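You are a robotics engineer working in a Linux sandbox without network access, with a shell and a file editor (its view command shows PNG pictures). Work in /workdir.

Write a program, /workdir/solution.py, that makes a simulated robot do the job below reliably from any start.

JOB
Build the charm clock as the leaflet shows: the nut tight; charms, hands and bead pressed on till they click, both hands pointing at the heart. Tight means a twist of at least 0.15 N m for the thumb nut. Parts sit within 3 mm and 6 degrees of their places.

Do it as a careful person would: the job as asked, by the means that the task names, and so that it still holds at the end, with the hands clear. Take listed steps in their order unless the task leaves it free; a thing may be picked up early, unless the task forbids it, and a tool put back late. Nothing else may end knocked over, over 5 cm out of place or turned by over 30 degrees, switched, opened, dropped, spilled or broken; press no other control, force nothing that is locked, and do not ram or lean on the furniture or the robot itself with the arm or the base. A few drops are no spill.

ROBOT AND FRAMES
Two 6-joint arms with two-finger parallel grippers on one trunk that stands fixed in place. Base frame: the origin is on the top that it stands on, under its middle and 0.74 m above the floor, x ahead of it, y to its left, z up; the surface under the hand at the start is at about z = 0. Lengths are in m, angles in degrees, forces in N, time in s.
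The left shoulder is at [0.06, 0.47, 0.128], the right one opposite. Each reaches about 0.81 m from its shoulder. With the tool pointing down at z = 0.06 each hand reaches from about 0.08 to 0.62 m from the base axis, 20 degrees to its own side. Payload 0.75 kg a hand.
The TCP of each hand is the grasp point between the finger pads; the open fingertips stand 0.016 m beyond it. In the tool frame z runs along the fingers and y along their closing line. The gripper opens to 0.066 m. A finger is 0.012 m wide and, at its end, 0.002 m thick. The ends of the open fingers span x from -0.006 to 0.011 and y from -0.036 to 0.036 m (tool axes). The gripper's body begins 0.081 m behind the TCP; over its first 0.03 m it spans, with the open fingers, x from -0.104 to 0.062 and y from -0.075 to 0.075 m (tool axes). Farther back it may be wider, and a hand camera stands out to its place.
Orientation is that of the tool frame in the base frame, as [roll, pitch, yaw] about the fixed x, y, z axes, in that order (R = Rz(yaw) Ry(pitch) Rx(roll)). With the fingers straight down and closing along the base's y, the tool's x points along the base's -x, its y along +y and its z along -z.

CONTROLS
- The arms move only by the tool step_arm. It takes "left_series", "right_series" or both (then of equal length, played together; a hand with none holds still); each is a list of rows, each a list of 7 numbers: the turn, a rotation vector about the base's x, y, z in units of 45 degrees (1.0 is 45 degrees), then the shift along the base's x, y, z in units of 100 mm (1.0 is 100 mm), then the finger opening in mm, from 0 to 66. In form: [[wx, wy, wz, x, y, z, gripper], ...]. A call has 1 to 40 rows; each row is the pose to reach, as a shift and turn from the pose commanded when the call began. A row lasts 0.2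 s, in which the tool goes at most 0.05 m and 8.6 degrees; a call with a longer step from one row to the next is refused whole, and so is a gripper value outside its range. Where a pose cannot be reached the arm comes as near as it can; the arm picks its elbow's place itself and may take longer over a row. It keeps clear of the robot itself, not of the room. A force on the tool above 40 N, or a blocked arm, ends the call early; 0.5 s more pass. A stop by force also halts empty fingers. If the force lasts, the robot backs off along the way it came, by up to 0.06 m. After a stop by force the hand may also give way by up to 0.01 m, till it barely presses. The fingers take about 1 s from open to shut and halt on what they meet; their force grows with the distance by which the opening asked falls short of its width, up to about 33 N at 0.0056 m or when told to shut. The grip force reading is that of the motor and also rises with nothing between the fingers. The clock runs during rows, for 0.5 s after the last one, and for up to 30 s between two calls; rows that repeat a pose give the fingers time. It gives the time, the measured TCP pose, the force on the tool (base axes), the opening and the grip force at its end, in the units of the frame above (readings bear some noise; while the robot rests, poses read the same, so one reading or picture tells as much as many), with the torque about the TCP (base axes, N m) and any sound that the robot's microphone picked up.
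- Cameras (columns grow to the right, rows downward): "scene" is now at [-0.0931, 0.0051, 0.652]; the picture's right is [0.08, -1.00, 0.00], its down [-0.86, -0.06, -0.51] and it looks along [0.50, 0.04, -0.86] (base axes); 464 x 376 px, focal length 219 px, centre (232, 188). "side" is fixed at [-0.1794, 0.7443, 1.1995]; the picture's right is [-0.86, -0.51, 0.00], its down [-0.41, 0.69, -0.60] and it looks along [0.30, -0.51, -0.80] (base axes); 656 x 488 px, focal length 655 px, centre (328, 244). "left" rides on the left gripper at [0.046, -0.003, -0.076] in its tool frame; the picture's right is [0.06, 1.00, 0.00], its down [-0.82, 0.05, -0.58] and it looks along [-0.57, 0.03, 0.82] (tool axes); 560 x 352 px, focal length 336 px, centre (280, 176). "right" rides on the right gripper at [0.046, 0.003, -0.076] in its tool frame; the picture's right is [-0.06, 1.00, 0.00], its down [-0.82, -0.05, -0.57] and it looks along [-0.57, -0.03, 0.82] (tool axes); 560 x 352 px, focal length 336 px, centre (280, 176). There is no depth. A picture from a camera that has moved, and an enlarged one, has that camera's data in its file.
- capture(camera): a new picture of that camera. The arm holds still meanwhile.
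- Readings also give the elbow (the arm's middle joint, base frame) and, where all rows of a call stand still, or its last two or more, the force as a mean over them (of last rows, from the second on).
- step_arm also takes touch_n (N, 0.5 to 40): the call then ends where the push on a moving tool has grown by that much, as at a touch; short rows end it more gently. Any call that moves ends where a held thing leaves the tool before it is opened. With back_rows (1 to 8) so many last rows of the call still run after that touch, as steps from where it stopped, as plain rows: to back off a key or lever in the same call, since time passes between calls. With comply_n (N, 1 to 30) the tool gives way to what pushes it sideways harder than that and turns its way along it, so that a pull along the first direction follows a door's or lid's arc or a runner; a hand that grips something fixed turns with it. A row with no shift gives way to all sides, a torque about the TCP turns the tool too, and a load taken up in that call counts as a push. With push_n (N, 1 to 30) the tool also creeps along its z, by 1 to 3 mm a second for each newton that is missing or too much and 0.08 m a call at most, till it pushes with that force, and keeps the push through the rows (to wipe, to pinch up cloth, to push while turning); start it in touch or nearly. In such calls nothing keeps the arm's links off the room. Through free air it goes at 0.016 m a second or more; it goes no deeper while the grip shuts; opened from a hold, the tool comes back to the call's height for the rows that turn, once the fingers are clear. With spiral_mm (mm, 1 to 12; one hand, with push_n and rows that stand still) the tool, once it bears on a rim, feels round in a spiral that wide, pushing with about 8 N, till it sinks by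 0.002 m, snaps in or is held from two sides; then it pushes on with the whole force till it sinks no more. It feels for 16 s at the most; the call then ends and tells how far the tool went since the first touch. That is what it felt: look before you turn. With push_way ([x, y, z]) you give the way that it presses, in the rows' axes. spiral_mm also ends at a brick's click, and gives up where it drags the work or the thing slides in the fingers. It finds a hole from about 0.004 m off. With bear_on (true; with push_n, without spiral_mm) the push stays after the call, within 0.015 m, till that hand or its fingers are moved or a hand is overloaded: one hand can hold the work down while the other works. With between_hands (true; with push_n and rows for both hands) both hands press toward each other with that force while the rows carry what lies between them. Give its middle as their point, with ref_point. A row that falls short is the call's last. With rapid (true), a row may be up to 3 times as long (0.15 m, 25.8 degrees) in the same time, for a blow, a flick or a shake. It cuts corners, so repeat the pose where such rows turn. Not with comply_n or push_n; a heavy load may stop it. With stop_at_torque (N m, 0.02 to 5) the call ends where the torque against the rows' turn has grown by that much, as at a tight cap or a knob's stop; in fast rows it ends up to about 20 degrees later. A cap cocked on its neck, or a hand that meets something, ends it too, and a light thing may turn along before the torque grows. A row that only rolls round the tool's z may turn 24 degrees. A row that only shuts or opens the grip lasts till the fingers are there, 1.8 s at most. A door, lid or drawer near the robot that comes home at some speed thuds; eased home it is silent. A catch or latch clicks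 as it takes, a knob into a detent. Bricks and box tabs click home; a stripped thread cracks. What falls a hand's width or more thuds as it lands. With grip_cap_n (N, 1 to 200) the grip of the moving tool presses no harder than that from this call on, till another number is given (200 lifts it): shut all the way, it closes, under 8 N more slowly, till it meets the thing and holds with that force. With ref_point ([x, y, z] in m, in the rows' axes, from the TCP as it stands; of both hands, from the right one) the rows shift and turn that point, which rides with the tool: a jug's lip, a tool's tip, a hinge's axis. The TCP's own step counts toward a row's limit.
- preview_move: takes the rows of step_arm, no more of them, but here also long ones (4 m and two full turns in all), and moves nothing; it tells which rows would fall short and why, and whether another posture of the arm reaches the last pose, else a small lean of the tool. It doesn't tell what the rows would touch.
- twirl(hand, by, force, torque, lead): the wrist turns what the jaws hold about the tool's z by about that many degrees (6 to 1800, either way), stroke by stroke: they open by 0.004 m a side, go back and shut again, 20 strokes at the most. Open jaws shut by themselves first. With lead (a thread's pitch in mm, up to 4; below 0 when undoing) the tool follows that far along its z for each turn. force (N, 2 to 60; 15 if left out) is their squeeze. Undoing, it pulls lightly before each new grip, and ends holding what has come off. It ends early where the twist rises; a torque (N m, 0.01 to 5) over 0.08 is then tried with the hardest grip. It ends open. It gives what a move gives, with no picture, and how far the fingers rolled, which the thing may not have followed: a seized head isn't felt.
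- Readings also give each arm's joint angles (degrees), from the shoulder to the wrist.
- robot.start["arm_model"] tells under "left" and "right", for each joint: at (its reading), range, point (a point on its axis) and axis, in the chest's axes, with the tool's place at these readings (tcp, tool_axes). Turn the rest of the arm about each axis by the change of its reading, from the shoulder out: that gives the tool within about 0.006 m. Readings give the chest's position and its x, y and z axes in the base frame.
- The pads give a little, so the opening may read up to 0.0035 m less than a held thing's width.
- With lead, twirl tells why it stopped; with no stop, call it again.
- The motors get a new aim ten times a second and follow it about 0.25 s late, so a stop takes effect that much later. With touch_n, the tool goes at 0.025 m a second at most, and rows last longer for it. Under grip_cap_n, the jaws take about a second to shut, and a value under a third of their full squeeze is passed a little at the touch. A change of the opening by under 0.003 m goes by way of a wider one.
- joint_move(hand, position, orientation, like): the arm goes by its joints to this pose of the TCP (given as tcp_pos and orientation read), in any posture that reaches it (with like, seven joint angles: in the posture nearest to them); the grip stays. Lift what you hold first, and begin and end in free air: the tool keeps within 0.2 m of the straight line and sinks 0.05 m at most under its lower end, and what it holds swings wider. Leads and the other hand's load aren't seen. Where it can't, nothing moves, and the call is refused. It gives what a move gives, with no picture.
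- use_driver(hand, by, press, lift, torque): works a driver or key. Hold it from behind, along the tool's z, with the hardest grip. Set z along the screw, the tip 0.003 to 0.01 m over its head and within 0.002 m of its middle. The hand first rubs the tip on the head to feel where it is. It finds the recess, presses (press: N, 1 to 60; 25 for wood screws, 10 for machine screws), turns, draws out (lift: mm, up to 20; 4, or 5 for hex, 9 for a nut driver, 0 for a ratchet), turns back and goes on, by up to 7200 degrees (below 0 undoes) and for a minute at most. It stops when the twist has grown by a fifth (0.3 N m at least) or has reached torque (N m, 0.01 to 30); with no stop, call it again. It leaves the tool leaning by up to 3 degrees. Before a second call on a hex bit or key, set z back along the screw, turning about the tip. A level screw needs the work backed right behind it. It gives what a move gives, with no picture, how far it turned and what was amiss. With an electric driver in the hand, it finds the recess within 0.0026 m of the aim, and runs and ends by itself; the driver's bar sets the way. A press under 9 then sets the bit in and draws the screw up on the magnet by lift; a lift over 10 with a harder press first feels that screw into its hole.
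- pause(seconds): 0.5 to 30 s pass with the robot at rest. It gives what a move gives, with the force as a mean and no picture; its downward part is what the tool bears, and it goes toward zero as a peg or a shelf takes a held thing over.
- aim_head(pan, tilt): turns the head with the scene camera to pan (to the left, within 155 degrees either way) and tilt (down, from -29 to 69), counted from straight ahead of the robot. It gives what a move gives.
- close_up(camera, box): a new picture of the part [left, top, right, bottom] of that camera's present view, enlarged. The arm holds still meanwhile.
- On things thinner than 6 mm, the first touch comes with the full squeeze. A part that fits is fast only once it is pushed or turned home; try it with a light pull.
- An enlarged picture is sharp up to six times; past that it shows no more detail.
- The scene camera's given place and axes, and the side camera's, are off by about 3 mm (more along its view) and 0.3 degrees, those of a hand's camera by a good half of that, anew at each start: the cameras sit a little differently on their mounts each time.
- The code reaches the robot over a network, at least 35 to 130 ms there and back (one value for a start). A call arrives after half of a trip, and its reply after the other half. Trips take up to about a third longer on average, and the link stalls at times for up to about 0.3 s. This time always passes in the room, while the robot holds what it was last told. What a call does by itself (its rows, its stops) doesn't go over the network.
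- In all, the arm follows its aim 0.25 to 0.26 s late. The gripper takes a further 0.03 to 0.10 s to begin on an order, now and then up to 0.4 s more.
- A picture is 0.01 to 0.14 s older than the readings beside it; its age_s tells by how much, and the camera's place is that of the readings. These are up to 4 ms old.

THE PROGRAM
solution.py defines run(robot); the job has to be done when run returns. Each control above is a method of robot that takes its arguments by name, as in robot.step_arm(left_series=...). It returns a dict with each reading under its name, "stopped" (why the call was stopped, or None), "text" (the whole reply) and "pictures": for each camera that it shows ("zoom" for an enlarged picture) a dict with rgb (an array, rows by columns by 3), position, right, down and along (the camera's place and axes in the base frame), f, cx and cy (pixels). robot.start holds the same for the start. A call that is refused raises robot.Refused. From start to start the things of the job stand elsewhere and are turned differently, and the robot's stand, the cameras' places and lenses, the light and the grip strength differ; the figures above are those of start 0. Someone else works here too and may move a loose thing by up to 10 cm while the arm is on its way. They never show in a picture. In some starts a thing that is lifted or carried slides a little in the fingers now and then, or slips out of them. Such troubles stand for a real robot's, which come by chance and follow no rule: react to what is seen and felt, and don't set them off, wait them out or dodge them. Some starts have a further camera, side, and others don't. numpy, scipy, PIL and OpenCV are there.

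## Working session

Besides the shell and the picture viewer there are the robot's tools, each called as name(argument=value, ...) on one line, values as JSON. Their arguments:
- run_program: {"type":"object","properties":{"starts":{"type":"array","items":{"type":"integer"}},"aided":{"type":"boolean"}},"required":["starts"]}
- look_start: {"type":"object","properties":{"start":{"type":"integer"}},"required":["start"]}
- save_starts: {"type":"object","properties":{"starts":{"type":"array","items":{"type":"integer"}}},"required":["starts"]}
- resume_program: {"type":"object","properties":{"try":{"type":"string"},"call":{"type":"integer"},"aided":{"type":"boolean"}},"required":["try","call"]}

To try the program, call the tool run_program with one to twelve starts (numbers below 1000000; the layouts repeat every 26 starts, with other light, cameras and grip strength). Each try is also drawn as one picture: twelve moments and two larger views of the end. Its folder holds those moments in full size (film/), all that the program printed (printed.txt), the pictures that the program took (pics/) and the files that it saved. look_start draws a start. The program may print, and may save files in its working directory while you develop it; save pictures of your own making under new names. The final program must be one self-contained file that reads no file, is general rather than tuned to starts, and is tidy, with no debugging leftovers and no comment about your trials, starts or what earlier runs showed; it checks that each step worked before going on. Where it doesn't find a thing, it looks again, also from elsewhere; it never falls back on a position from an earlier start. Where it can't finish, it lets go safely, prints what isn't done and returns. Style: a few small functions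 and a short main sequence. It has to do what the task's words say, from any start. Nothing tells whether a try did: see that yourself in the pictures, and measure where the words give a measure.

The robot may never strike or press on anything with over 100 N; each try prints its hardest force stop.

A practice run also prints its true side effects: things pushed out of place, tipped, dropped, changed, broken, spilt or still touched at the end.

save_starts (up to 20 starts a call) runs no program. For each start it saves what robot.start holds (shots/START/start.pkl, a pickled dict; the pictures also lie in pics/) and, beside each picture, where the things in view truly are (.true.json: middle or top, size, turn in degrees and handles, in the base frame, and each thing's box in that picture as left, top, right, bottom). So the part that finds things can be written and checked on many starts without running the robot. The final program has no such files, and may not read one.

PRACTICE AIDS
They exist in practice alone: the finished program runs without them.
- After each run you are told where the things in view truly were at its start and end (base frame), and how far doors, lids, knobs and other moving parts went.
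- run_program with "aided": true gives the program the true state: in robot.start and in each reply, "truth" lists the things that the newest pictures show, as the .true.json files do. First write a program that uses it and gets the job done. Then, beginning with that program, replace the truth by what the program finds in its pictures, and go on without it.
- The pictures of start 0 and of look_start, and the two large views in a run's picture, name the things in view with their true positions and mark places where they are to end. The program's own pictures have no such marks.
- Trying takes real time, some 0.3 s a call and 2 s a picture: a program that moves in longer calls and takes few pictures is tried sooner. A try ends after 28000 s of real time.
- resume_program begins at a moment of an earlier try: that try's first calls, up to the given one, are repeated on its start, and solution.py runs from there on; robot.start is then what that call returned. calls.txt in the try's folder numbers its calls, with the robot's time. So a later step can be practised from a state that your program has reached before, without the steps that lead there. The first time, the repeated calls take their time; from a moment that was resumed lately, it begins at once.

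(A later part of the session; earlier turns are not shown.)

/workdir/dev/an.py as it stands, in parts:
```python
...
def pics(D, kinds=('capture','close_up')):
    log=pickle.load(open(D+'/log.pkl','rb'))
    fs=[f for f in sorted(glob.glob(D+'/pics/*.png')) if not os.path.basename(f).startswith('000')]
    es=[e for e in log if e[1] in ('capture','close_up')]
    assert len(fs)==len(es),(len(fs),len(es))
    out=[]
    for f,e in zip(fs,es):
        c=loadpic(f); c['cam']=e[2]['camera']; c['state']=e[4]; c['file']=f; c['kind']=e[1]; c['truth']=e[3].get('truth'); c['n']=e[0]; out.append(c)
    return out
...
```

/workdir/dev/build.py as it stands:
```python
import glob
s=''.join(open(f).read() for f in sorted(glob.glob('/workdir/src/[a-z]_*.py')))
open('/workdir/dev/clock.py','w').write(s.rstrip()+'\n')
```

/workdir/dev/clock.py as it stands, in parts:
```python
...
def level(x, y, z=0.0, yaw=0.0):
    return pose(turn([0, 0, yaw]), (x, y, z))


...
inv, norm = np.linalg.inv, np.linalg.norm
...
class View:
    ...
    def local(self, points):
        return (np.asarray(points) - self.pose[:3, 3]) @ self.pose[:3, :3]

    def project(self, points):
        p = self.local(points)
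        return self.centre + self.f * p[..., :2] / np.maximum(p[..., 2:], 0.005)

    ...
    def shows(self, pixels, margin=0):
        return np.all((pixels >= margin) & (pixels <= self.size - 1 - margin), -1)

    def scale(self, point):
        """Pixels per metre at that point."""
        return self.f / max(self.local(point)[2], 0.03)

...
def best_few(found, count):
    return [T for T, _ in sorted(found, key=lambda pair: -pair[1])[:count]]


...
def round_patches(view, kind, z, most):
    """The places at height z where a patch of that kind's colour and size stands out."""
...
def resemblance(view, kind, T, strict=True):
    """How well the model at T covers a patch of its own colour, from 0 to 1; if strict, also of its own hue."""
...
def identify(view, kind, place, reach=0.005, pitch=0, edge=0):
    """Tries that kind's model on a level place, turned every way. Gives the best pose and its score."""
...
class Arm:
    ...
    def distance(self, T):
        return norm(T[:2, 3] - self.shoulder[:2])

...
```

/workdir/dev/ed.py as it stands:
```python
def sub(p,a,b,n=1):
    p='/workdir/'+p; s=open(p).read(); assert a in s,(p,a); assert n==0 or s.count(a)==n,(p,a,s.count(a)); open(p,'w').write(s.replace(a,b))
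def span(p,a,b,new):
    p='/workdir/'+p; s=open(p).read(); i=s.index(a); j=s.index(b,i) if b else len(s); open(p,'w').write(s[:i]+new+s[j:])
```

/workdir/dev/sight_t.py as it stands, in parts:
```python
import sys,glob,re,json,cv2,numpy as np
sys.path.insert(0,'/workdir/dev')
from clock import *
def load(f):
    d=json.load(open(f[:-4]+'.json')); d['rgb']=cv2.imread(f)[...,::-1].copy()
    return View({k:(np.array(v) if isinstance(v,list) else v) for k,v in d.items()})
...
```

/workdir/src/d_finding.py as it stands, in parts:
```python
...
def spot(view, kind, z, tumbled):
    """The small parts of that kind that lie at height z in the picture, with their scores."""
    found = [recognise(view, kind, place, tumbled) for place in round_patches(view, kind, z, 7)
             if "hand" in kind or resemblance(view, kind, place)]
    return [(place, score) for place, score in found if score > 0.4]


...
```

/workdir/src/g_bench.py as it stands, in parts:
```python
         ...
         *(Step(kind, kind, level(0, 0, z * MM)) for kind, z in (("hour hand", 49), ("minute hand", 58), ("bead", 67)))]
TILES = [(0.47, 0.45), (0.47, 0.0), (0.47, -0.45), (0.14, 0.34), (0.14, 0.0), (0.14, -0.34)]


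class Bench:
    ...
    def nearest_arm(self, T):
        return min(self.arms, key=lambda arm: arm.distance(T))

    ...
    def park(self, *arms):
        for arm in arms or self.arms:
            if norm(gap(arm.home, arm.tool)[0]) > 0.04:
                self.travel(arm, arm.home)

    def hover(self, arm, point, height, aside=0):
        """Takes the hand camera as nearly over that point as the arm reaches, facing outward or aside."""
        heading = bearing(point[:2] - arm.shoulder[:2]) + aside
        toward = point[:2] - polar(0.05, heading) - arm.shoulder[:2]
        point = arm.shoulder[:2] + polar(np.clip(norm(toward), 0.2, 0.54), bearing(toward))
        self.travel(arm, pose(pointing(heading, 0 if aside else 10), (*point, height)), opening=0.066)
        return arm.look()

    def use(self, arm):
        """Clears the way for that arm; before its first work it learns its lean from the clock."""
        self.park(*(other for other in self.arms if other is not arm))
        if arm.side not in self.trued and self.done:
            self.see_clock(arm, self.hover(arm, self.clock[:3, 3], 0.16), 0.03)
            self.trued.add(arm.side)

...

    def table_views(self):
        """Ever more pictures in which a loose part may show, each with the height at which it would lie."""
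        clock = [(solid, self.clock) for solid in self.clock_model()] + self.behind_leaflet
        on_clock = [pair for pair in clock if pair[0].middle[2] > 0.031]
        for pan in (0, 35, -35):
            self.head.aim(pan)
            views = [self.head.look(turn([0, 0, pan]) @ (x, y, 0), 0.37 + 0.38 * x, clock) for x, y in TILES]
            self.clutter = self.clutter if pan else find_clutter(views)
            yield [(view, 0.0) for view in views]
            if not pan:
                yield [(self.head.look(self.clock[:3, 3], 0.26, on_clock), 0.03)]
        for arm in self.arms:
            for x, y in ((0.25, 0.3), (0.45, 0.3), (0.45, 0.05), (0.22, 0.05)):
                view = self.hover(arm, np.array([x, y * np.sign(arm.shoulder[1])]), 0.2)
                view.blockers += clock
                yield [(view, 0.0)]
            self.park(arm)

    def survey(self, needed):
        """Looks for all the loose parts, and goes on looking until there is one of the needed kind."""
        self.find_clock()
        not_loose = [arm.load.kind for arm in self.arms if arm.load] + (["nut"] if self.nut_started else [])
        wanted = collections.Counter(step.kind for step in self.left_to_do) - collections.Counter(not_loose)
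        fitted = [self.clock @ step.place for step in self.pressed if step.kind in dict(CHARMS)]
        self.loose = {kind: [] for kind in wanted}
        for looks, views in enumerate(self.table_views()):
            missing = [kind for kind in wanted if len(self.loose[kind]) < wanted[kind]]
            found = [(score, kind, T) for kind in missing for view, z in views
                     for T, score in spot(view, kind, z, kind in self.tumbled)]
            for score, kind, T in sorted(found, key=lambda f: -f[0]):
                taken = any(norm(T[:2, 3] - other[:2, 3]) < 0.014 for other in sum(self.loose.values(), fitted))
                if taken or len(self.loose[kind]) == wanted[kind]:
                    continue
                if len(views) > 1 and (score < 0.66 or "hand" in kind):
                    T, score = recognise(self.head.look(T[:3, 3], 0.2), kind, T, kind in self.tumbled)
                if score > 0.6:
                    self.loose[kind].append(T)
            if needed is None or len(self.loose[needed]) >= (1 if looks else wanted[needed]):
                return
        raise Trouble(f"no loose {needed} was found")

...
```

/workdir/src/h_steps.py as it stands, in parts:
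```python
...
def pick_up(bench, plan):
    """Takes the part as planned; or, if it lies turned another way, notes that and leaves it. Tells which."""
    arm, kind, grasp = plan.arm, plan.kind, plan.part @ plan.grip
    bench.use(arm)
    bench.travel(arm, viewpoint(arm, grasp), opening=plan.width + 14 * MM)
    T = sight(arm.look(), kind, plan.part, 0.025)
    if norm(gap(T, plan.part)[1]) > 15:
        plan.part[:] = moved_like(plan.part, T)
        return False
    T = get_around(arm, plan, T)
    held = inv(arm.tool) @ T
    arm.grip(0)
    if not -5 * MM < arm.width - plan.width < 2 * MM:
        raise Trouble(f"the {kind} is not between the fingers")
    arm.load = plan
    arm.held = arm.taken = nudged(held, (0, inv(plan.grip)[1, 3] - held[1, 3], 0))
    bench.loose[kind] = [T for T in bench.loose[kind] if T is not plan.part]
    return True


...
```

```bash
cd /workdir; cat > dev/where_t.py <<'E'
import sys,glob,re
sys.path.insert(0,'/workdir/dev')
from sight_t import *
d=sys.argv[1]; P=np.array([float(sys.argv[2]),float(sys.argv[3]),0.006]); kind=sys.argv[4]
fs=sorted(glob.glob(d+'/pics/*.png'),key=lambda f:int(re.match(r'\d+',f.split('/')[-1]).group()))
ims=[]
for f in fs:
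    v=load(f); p=v.project(P)
    if v.local(P)[2]>0 and v.shows(p) and len(ims)<24:
        r=int(0.045*v.scale(P))
        im=cv2.resize(cv2.getRectSubPix(cv2.imread(f),(2*r,2*r),tuple(map(float,p))),(220,220),interpolation=cv2.INTER_CUBIC)
        cv2.putText(im,f.split('/')[-1],(2,14),0,0.5,(255,0,255),1); ims.append(im)
        pat=[(q[:2,3]*1000).round() for q in round_patches(v,kind,0.,7)]
        T,s=identify(v,kind,level(*P[:2]))
        print(f.split('/')[-1],'ident %.2f res %.2f/%.2f'%(s,resemblance(v,kind,T),resemblance(v,kind,T,False)),'patch rank',[i for i,q in enumerate(pat) if norm(q-P[:2]*1000)<15],len(pat))
ims+=[0*ims[0]]*(-len(ims)%6)
cv2.imwrite('/workdir/m3.png',np.vstack([np.hstack(ims[i:i+6]) for i in range(0,len(ims),6)]))
E
python3 dev/where_t.py runs/067_start1071 0.174 -0.427 heart
```

```text
000_scene.png ident 0.46 res 0.50/0.50 patch rank [] 0
000_side.png ident 0.30 res 0.41/0.41 patch rank [] 1
007_scene.png ident 0.00 res 0.00/0.54 patch rank [] 0
008_scene.png ident 0.00 res 0.00/0.54 patch rank [] 0
011_scene.png ident 0.00 res 0.00/0.54 patch rank [] 0
019_scene.png ident 0.00 res 0.00/0.55 patch rank [] 0
021_scene.png ident 0.00 res 0.00/0.54 patch rank [] 0
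024_scene.png ident 0.00 res 0.00/0.56 patch rank [] 0
094_scene.png ident 0.00 res 0.00/0.56 patch rank [] 0
097_scene.png ident 0.00 res 0.00/0.52 patch rank [] 0
099_scene.png ident 0.00 res 0.00/0.55 patch rank [] 0
105_zoom.png ident 0.50 res 0.58/0.58 patch rank [0] 3
108_zoom.png ident 0.38 res 0.54/0.54 patch rank [0] 2
255_scene.png ident 0.00 res 0.00/0.52 patch rank [] 0
258_scene.png ident 0.00 res 0.00/0.55 patch rank [] 0
260_scene.png ident 0.00 res 0.00/0.54 patch rank [] 0
266_zoom.png ident 0.51 res 0.58/0.58 patch rank [0] 3
269_zoom.png ident 0.40 res 0.54/0.54 patch rank [0] 2
273_scene.png ident 0.28 res 0.43/0.43 patch rank [0] 1
282_scene.png ident 0.00 res 0.00/0.50 patch rank [] 0
284_zoom.png ident 0.61 res 0.61/0.61 patch rank [1] 3
285_zoom.png ident 0.52 res 0.60/0.60 patch rank [0] 1
289_zoom.png ident 0.52 res 0.59/0.59 patch rank [0] 3
290_zoom.png ident 0.52 res 0.59/0.59 patch rank [0] 3
```

View /workdir/m3.png

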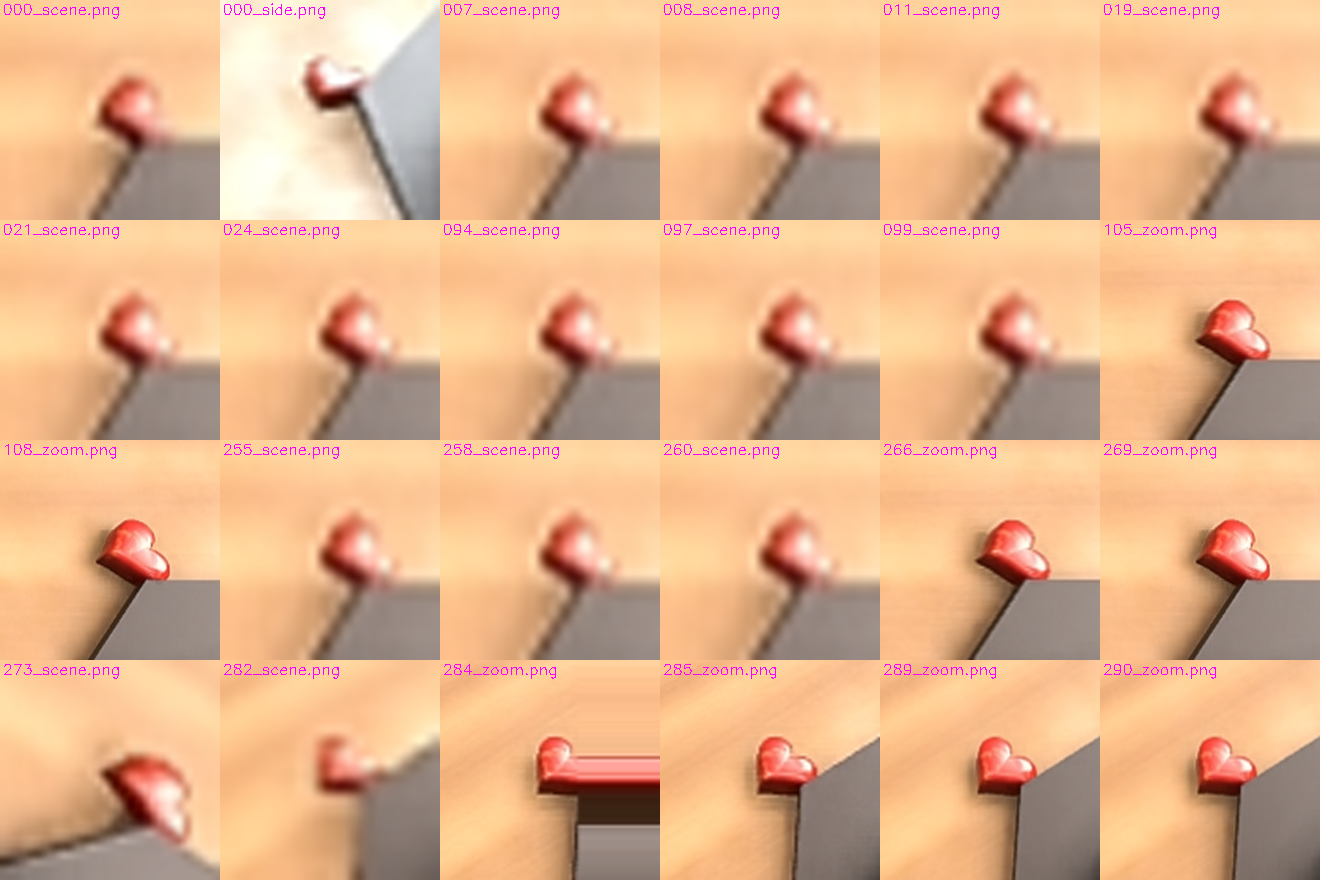

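```bash
cd /workdir; python3 - <<'E'
import sys; sys.path.insert(0,'dev')
from ed import sub
G='src/g_bench.py'; H='src/h_steps.py'
sub(G,'''TILES = [(0.47, 0.45), (0.47, 0.0), (0.47, -0.45), (0.14, 0.34), (0.14, 0.0), (0.14, -0.34)]
''','''
# Where the head camera looks for parts, and where a hand camera does on its own side.
TILES = [(0.47, 0.45), (0.47, 0.0), (0.47, -0.45), (0.14, 0.34), (0.14, 0.0), (0.14, -0.34)]
LOOKOUTS = [(0.08, 0.22), (0.25, 0.3), (0.31, 0.48), (0.45, 0.3), (0.45, 0.05), (0.22, 0.05)]
''')
sub(G,'''    def use(self, arm):''','''    def side_views(self, place, height):
        """Views of that place from two sides, by the nearest hand's camera."""
        arm = self.nearest_arm(place)
        self.use(arm)
        for aside in np.array([1, -1]) * (45 if arm.distance(place) > 0.25 else 135):
            yield self.hover(arm, place[:3, 3], place[2, 3] + height, aside)

    def use(self, arm):''')
sub(G,'''    def table_views(self):''','''    def hand_views(self, hunches):
        """The hand cameras' views of the likeliest places, since glare may spoil the head's; then of all the table."""
        for place in best_few(hunches.values(), 3):
            yield from ((view, place[2, 3]) for view in self.side_views(place, 0.16))
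        for arm in self.arms:
            side = np.sign(arm.shoulder[1])
            yield from ((view, 0.0) for view in self.side_views(level(0.17, 0.37 * side), 0.16))
            yield from ((self.hover(arm, np.array([x, y * side]), 0.2), 0.0) for x, y in LOOKOUTS)

    def table_views(self, hunches):''')
sub(G,'''        for arm in self.arms:
            for x, y in ((0.25, 0.3), (0.45, 0.3), (0.45, 0.05), (0.22, 0.05)):
                view = self.hover(arm, np.array([x, y * np.sign(arm.shoulder[1])]), 0.2)
                view.blockers += clock
                yield [(view, 0.0)]
            self.park(arm)
''','''        for view, z in self.hand_views(hunches):
            view.blockers += on_clock if z else clock
            yield [(view, z)]
''')
sub(G,'''        self.loose = {kind: [] for kind in wanted}
        for looks, views in enumerate(self.table_views()):''','''        self.loose, hunches = {kind: [] for kind in wanted}, {}
        for looks, views in enumerate(self.table_views(hunches)):''')
sub(G,'''                    self.loose[kind].append(T)
''','''                    self.loose[kind].append(T)
                elif kind == needed:
                    hunches[tuple(np.round(T[:2, 3] / 0.05))] = T, score
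''')
sub(H,'''    bench.use(arm)
    for aside in np.array([1, -1]) * (45 if arm.distance(part) > 0.25 else 135):
        view = bench.hover(arm, place[:3, 3], place[2, 3] + 0.055, aside)
''','''    for view in bench.side_views(place, 0.055):
''')
sub('src/d_finding.py','if score > 0.4]','if score > 0.3]')
E
python3 dev/build.py && python3 dev/lint.py; sed -n 1,40p dev/rig.py | cut -c1-160; grep -n "survey\|table_views" dev/rig.py
```

```text
0 long lines []
triple blanks 0
"""dev harness: logging, overlays, checkpoints"""
import sys,pickle,os,time,traceback,functools
import numpy as np, cv2
import clock as C
from base import Log
from an import overlay
np.set_printoptions(precision=1, suppress=True, linewidth=200, floatmode='fixed')
R=None; T0=time.time(); fits=[]; OUT=None
def say(*a): print(f'[{R.n}|{R.last["t"]:.0f}s]',*a,file=OUT)
def P(T): return f'{T[:3,3]*1000} y{C.yaw_of(T):.1f} t{C.tilt_of(T):.1f}'
def flush():
    global fits
    if fits:
        v=fits[-1][0]; last={}
        for w,S,T,sh,n,pose in fits:
            if w is v: last[S[0].colour+str(len(S)>3)]=(S,v.pose@np.linalg.inv(pose)@T,sh,n)
        keep=v.blockers,v.mask; v.blockers=[b for b in v.blockers][:4]; v.mask=None
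        im=overlay(v,[(S,T,(255,0,0) if len(S)>3 else (0,255,0)) for S,T,sh,n in last.values()],k=1.5)
        v.blockers,v.mask=keep
        cv2.putText(im,f'{fits[-1][4]} '+' '.join(f'{x[2]:.2f}' for x in last.values()),(4,20),0,0.7,(255,0,255),2)
        os.makedirs('ov',exist_ok=True); cv2.imwrite(f'ov/{fits[-1][4]:04d}.jpg',im[...,::-1])
    fits=[]
def hook(obj,name,after=None,before=None):
    f=getattr(obj,name)
    @functools.wraps(f)
    def g(*a,**k):
        if before: before(*a,**k)
        try: r=f(*a,**k)
        except C.Trouble as e:
            say('!!',name,e); raise
        except (ValueError,cv2.error):
            say('!!!! ARITHMETIC',name); traceback.print_exc(file=OUT); raise
        if after: after(r,*a,**k)
        return r
    setattr(obj,name,g)
def setup(robot):
    global R,OUT
    R=Log(robot); OUT=open('out.txt','w',buffering=1)
    def onfit(r,view,S,*a,**k):
        views=[view]
61:    hook(C.Bench,'survey',lambda r,b,*a,**k:say('survey',{k:[(T[:2,3]*1000).round().astype(int).tolist() for T in v] for k,v in b.loose.items()}))
```

```bash
cd /workdir && python3 dev/build.py && python3 dev/lint.py; wc -l dev/clock.py; cat src/g_bench.py
```

```text
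0 long lines []
triple blanks 0
1920 dev/clock.py
# ---------------------------------------------------------------- what is known about the table

@dataclass(eq=False)
class Step:
    name: str
    kind: str
    place: np.ndarray


# The leaflet's steps in their order: each part and its place on the clock.
CHARMS = [("heart", 12), ("star", 3), ("star", 6), ("star", 9),
          *(("blue flower", hour) for hour in (1, 4, 7, 10)), *(("pink flower", hour) for hour in (2, 5, 8, 11))]
STEPS = [*(Step(kind, kind, level(0, 0, z * MM)) for kind, z in (("dial", 24), ("nut", 40))),
         *(Step(f"{kind} at {hour}", kind, hour_place(hour, 30 * MM)) for kind, hour in CHARMS),
         *(Step(kind, kind, level(0, 0, z * MM)) for kind, z in (("hour hand", 49), ("minute hand", 58), ("bead", 67)))]

# Where the head camera looks for parts, and where a hand camera does on its own side.
TILES = [(0.47, 0.45), (0.47, 0.0), (0.47, -0.45), (0.14, 0.34), (0.14, 0.0), (0.14, -0.34)]
LOOKOUTS = [(0.08, 0.22), (0.25, 0.3), (0.31, 0.48), (0.45, 0.3), (0.45, 0.05), (0.22, 0.05)]


class Bench:
    """The robot's arms and head, the clock with the steps done so far, and the loose parts."""

    def __init__(self, robot):
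        self.link = Link(robot)
        self.head, self.arms = Head(self.link), [Arm(self.link, side) for side in ("right", "left")]
        self.clock, self.leaflet, self.clutter, self.dial_origin = None, None, None, None
        self.done, self.doubted, self.askew = [], set(), collections.Counter()
        self.nut_started, self.strokes = False, 0
        self.loose, self.tumbled, self.trued = {}, set(), set()

    @property
    def left_to_do(self):
        return [step for step in STEPS if step not in self.done]

    @property
    def behind_leaflet(self):
        """What the leaflet hides; its own pictures of the parts don't count."""
        return [] if self.leaflet is None else [(LEAFLET, self.leaflet)]

    @property
    def pressed(self):
        """The steps done whose parts have clicked on."""
        return [step for step in STEPS[2:] if step in self.done]

    def clicked(self):
        """Whether one more part has clicked on. It objects once an earlier one has popped off."""
        if self.link.clicks < len(self.pressed):
            raise Trouble("another part popped off")
        return self.link.clicks > len(self.pressed)

    def clock_model(self):
        fitted = [solid.at(step.place) for step in self.done for solid in MODELS[step.kind]]
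        return [SHELL, NOTCH_PIN, *SPINDLE, *fitted]

    def obstacles(self, but=None):
        found = [[*self.clock[:2, 3], radius * MM, top * MM] for radius, top in ((100, 26), (18, 40), (8, 76))]
        found += [[*(self.clock @ hour_place(hour, 0))[:2, 3], 3 * MM, 33 * MM] for hour in range(12)]
        things = [(step.kind, self.clock @ step.place) for step in self.done[1:]]
        things += [(kind, T) for kind, poses in self.loose.items() for T in poses if T is not but]
        return np.array(found + [post for kind, T in things for post in posts(kind, T)])

    def nearest_arm(self, T):
        return min(self.arms, key=lambda arm: arm.distance(T))

    def route(self, arm, goal):
        """The way up, across and down to goal, clear of the clock, the leaflet and the robot's own body."""
        start, ends = arm.tool, []
        overhang = 0.13 if min(tilt_of(start), tilt_of(goal)) < STEEP else arm.overhang
        line = np.linspace(start[:2, 3], goal[:2, 3], 30)
        passing = 0 if self.clock is None else norm(line - self.clock[:2, 3], axis=1).min() - overhang
        droop = max(0.2 * overhang, arm.overhang - 0.05)
        height = droop + (0.11 if passing < 0.055 else 0.078 if passing < 0.14 or not arm.load else 0.06)
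        for T in (start, goal):
            over = arm.above(T, max(height - T[2, 3], 0))
            out = nudged(over, (over[:3, 3] - arm.shoulder) * [1, 1, 0] * max(0.22 / arm.distance(over) - 1, 0))
            x = max(out[0, 3], 0.15)
            if self.leaflet is not None:
                x = min(x, out[0, 3] - carry(inv(self.leaflet), out[:3, 3])[0] - 0.06 - overhang)
            stops = [T, over, out, nudged(out, (x - out[0, 3], 0, 0))]
            ends.append([stop for last, stop in zip(stops, stops[1:]) if norm(gap(stop, last)[0]) > 5 * MM])
        return [*ends[0], *ends[1][::-1], goal]

    def travel(self, arm, goal, opening=None):
        if not arm.move(*self.route(arm, goal), opening=opening, step=0.025 if arm.load else 0.04):
            lost = arm.load and arm.width < 8 * MM
            raise Trouble(f"the {arm.load.kind} slipped out" if lost else "the arm was stopped")

    def park(self, *arms):
        for arm in arms or self.arms:
            if norm(gap(arm.home, arm.tool)[0]) > 0.04:
                self.travel(arm, arm.home)

    def hover(self, arm, point, height, aside=0):
        """Takes the hand camera as nearly over that point as the arm reaches, facing outward or aside."""
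        heading = bearing(point[:2] - arm.shoulder[:2]) + aside
        toward = point[:2] - polar(0.05, heading) - arm.shoulder[:2]
        point = arm.shoulder[:2] + polar(np.clip(norm(toward), 0.2, 0.54), bearing(toward))
        self.travel(arm, pose(pointing(heading, 0 if aside else 10), (*point, height)), opening=0.066)
        return arm.look()

    def side_views(self, place, height):
        """Views of that place from two sides, by the nearest hand's camera."""
        arm = self.nearest_arm(place)
        self.use(arm)
        for aside in np.array([1, -1]) * (45 if arm.distance(place) > 0.25 else 135):
            yield self.hover(arm, place[:3, 3], place[2, 3] + height, aside)

    def use(self, arm):
        """Clears the way for that arm; before its first work it learns its lean from the clock."""
        self.park(*(other for other in self.arms if other is not arm))
        if arm.side not in self.trued and self.done:
            self.see_clock(arm, self.hover(arm, self.clock[:3, 3], 0.16), 0.03)
            self.trued.add(arm.side)

    def see_clock(self, arm, view, reach):
        """Fits the clock in a hand camera's view. Since it stands level, any slant is the arm's lean."""
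        T, share = match_clock(view, self.clock_model(), self.clock, reach)
        if share < 0.7:
            T, share = match_clock(view, self.clock_model(), self.clock, 0.03)
        if share < 0.6 or tilt_of(T) > 10 or abs(T[2, 3]) > 0.025:
            raise Trouble("the clock is not where it was")
        before = arm.tool
        arm.lean = arm.lean + turn([0, 0, -arm.azimuth(before)]) @ righting(T)
        self.clock = arm.tool @ inv(before) @ T

    def follow_clock(self, view):
        """Small corrections from close by, where the fingers hide most of the pegs."""
        T, share = fit(view, self.clock_model(), self.clock, 0.002, [0.002, 0.002, 0.001, 0.1, 0.1, 0.2])
        if share > 0.6:
            self.clock = level(*T[:3, 3], yaw_of(T))

    def find_big(self, kind, z=0.0):
        """The case or the dial, by the head camera. Until the dial is seated, it may lean steeply on something."""
        leans = [(0, 0, 0), *((*polar(24, a), 0) for a in range(0, 360, 30) if not self.done)]
        fitted = [solid.at(inv(STEPS[0].place) @ step.place) for step in self.pressed for solid in MODELS[step.kind]]
        for pan in (0, 30, -30):
            whole = self.head.aim(pan)
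            whole.blockers = self.behind_leaflet
            for patch in round_patches(whole, kind, z, 3):
                view = self.head.look(patch[:3, 3], 0.31)
                T, share = find_case(view, patch) if kind == "case" else best_of(
                    find_dial(view, nudged(patch, degrees=lean), fitted) for lean in leans)
                if share > 0.7:
                    return T
        raise Trouble(f"the {kind} was not found")

    def find_clock(self):
        self.park()
        if self.leaflet is None:
            self.leaflet = find_leaflet(self.head.aim())
        T = self.find_big("dial", 0.024) if self.done else self.find_big("case")
        self.clock, self.loose = level(*T[:2, 3], 0 if self.done else T[2, 3], yaw_of(T)), {}

    def hand_views(self, hunches):
        """The hand cameras' views of the likeliest places, since glare may spoil the head's; then of all the table."""
        for place in best_few(hunches.values(), 3):
            yield from ((view, place[2, 3]) for view in self.side_views(place, 0.16))
        for arm in self.arms:
            side = np.sign(arm.shoulder[1])
            yield from ((view, 0.0) for view in self.side_views(level(0.17, 0.37 * side), 0.16))
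            yield from ((self.hover(arm, np.array([x, y * side]), 0.2), 0.0) for x, y in LOOKOUTS)

    def table_views(self, hunches):
        """Ever more pictures in which a loose part may show, each with the height at which it would lie."""
        clock = [(solid, self.clock) for solid in self.clock_model()] + self.behind_leaflet
        on_clock = [pair for pair in clock if pair[0].middle[2] > 0.031]
        for pan in (0, 35, -35):
            self.head.aim(pan)
            views = [self.head.look(turn([0, 0, pan]) @ (x, y, 0), 0.37 + 0.38 * x, clock) for x, y in TILES]
            self.clutter = self.clutter if pan else find_clutter(views)
            yield [(view, 0.0) for view in views]
            if not pan:
                yield [(self.head.look(self.clock[:3, 3], 0.26, on_clock), 0.03)]
        for view, z in self.hand_views(hunches):
            view.blockers += on_clock if z else clock
            yield [(view, z)]

    def survey(self, needed):
        """Looks for all the loose parts, and goes on looking until there is one of the needed kind."""
        self.find_clock()
        not_loose = [arm.load.kind for arm in self.arms if arm.load] + (["nut"] if self.nut_started else [])
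        wanted = collections.Counter(step.kind for step in self.left_to_do) - collections.Counter(not_loose)
        fitted = [self.clock @ step.place for step in self.pressed if step.kind in dict(CHARMS)]
        self.loose, hunches = {kind: [] for kind in wanted}, {}
        for looks, views in enumerate(self.table_views(hunches)):
            missing = [kind for kind in wanted if len(self.loose[kind]) < wanted[kind]]
            found = [(score, kind, T) for kind in missing for view, z in views
                     for T, score in spot(view, kind, z, kind in self.tumbled)]
            for score, kind, T in sorted(found, key=lambda f: -f[0]):
                taken = any(norm(T[:2, 3] - other[:2, 3]) < 0.014 for other in sum(self.loose.values(), fitted))
                if taken or len(self.loose[kind]) == wanted[kind]:
                    continue
                if len(views) > 1 and (score < 0.66 or "hand" in kind):
                    T, score = recognise(self.head.look(T[:3, 3], 0.2), kind, T, kind in self.tumbled)
                if score > 0.6:
                    self.loose[kind].append(T)
                elif kind == needed:
                    hunches[tuple(np.round(T[:2, 3] / 0.05))] = T, score
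            if needed is None or len(self.loose[needed]) >= (1 if looks else wanted[needed]):
                return
        raise Trouble(f"no loose {needed} was found")

    def crowding(self, points, radius):
        """How badly things on the table reach into that radius round these points."""
        return 3 * (max(0, radius - self.clutter.query(points[:, :2])[0].min(initial=1)) / (5 * MM)) ** 2

    def free_spots(self, kind, arms, near):
        """Places on the table, beginning with the bare ones where these arms work with ease."""
        radius, obstacles = max(0.04, OVERHANG.get(kind, 0) + 0.005), self.obstacles()

        def cost(T):
            taken = room(T[None, :3, 3], obstacles + [0, 0, 0, 1], self.leaflet) < radius + 0.01
            taken |= norm(T[:2, 3] - self.clock[:2, 3]) < 0.165
            reach = sum(max(0, abs(arm.distance(T) - 0.4) - 0.1) ** 2 for arm in arms) / 0.06 ** 2
            return self.crowding(T[None, :3, 3], radius) + HOPELESS * taken + reach + 3 * norm(T[:2, 3] - near[:2, 3])

        grid = [level(x, y) for x in np.arange(0.15, 0.46, 0.025) for y in np.arange(-0.4, 0.41, 0.025)]
        return sorted(grid, key=cost)
```

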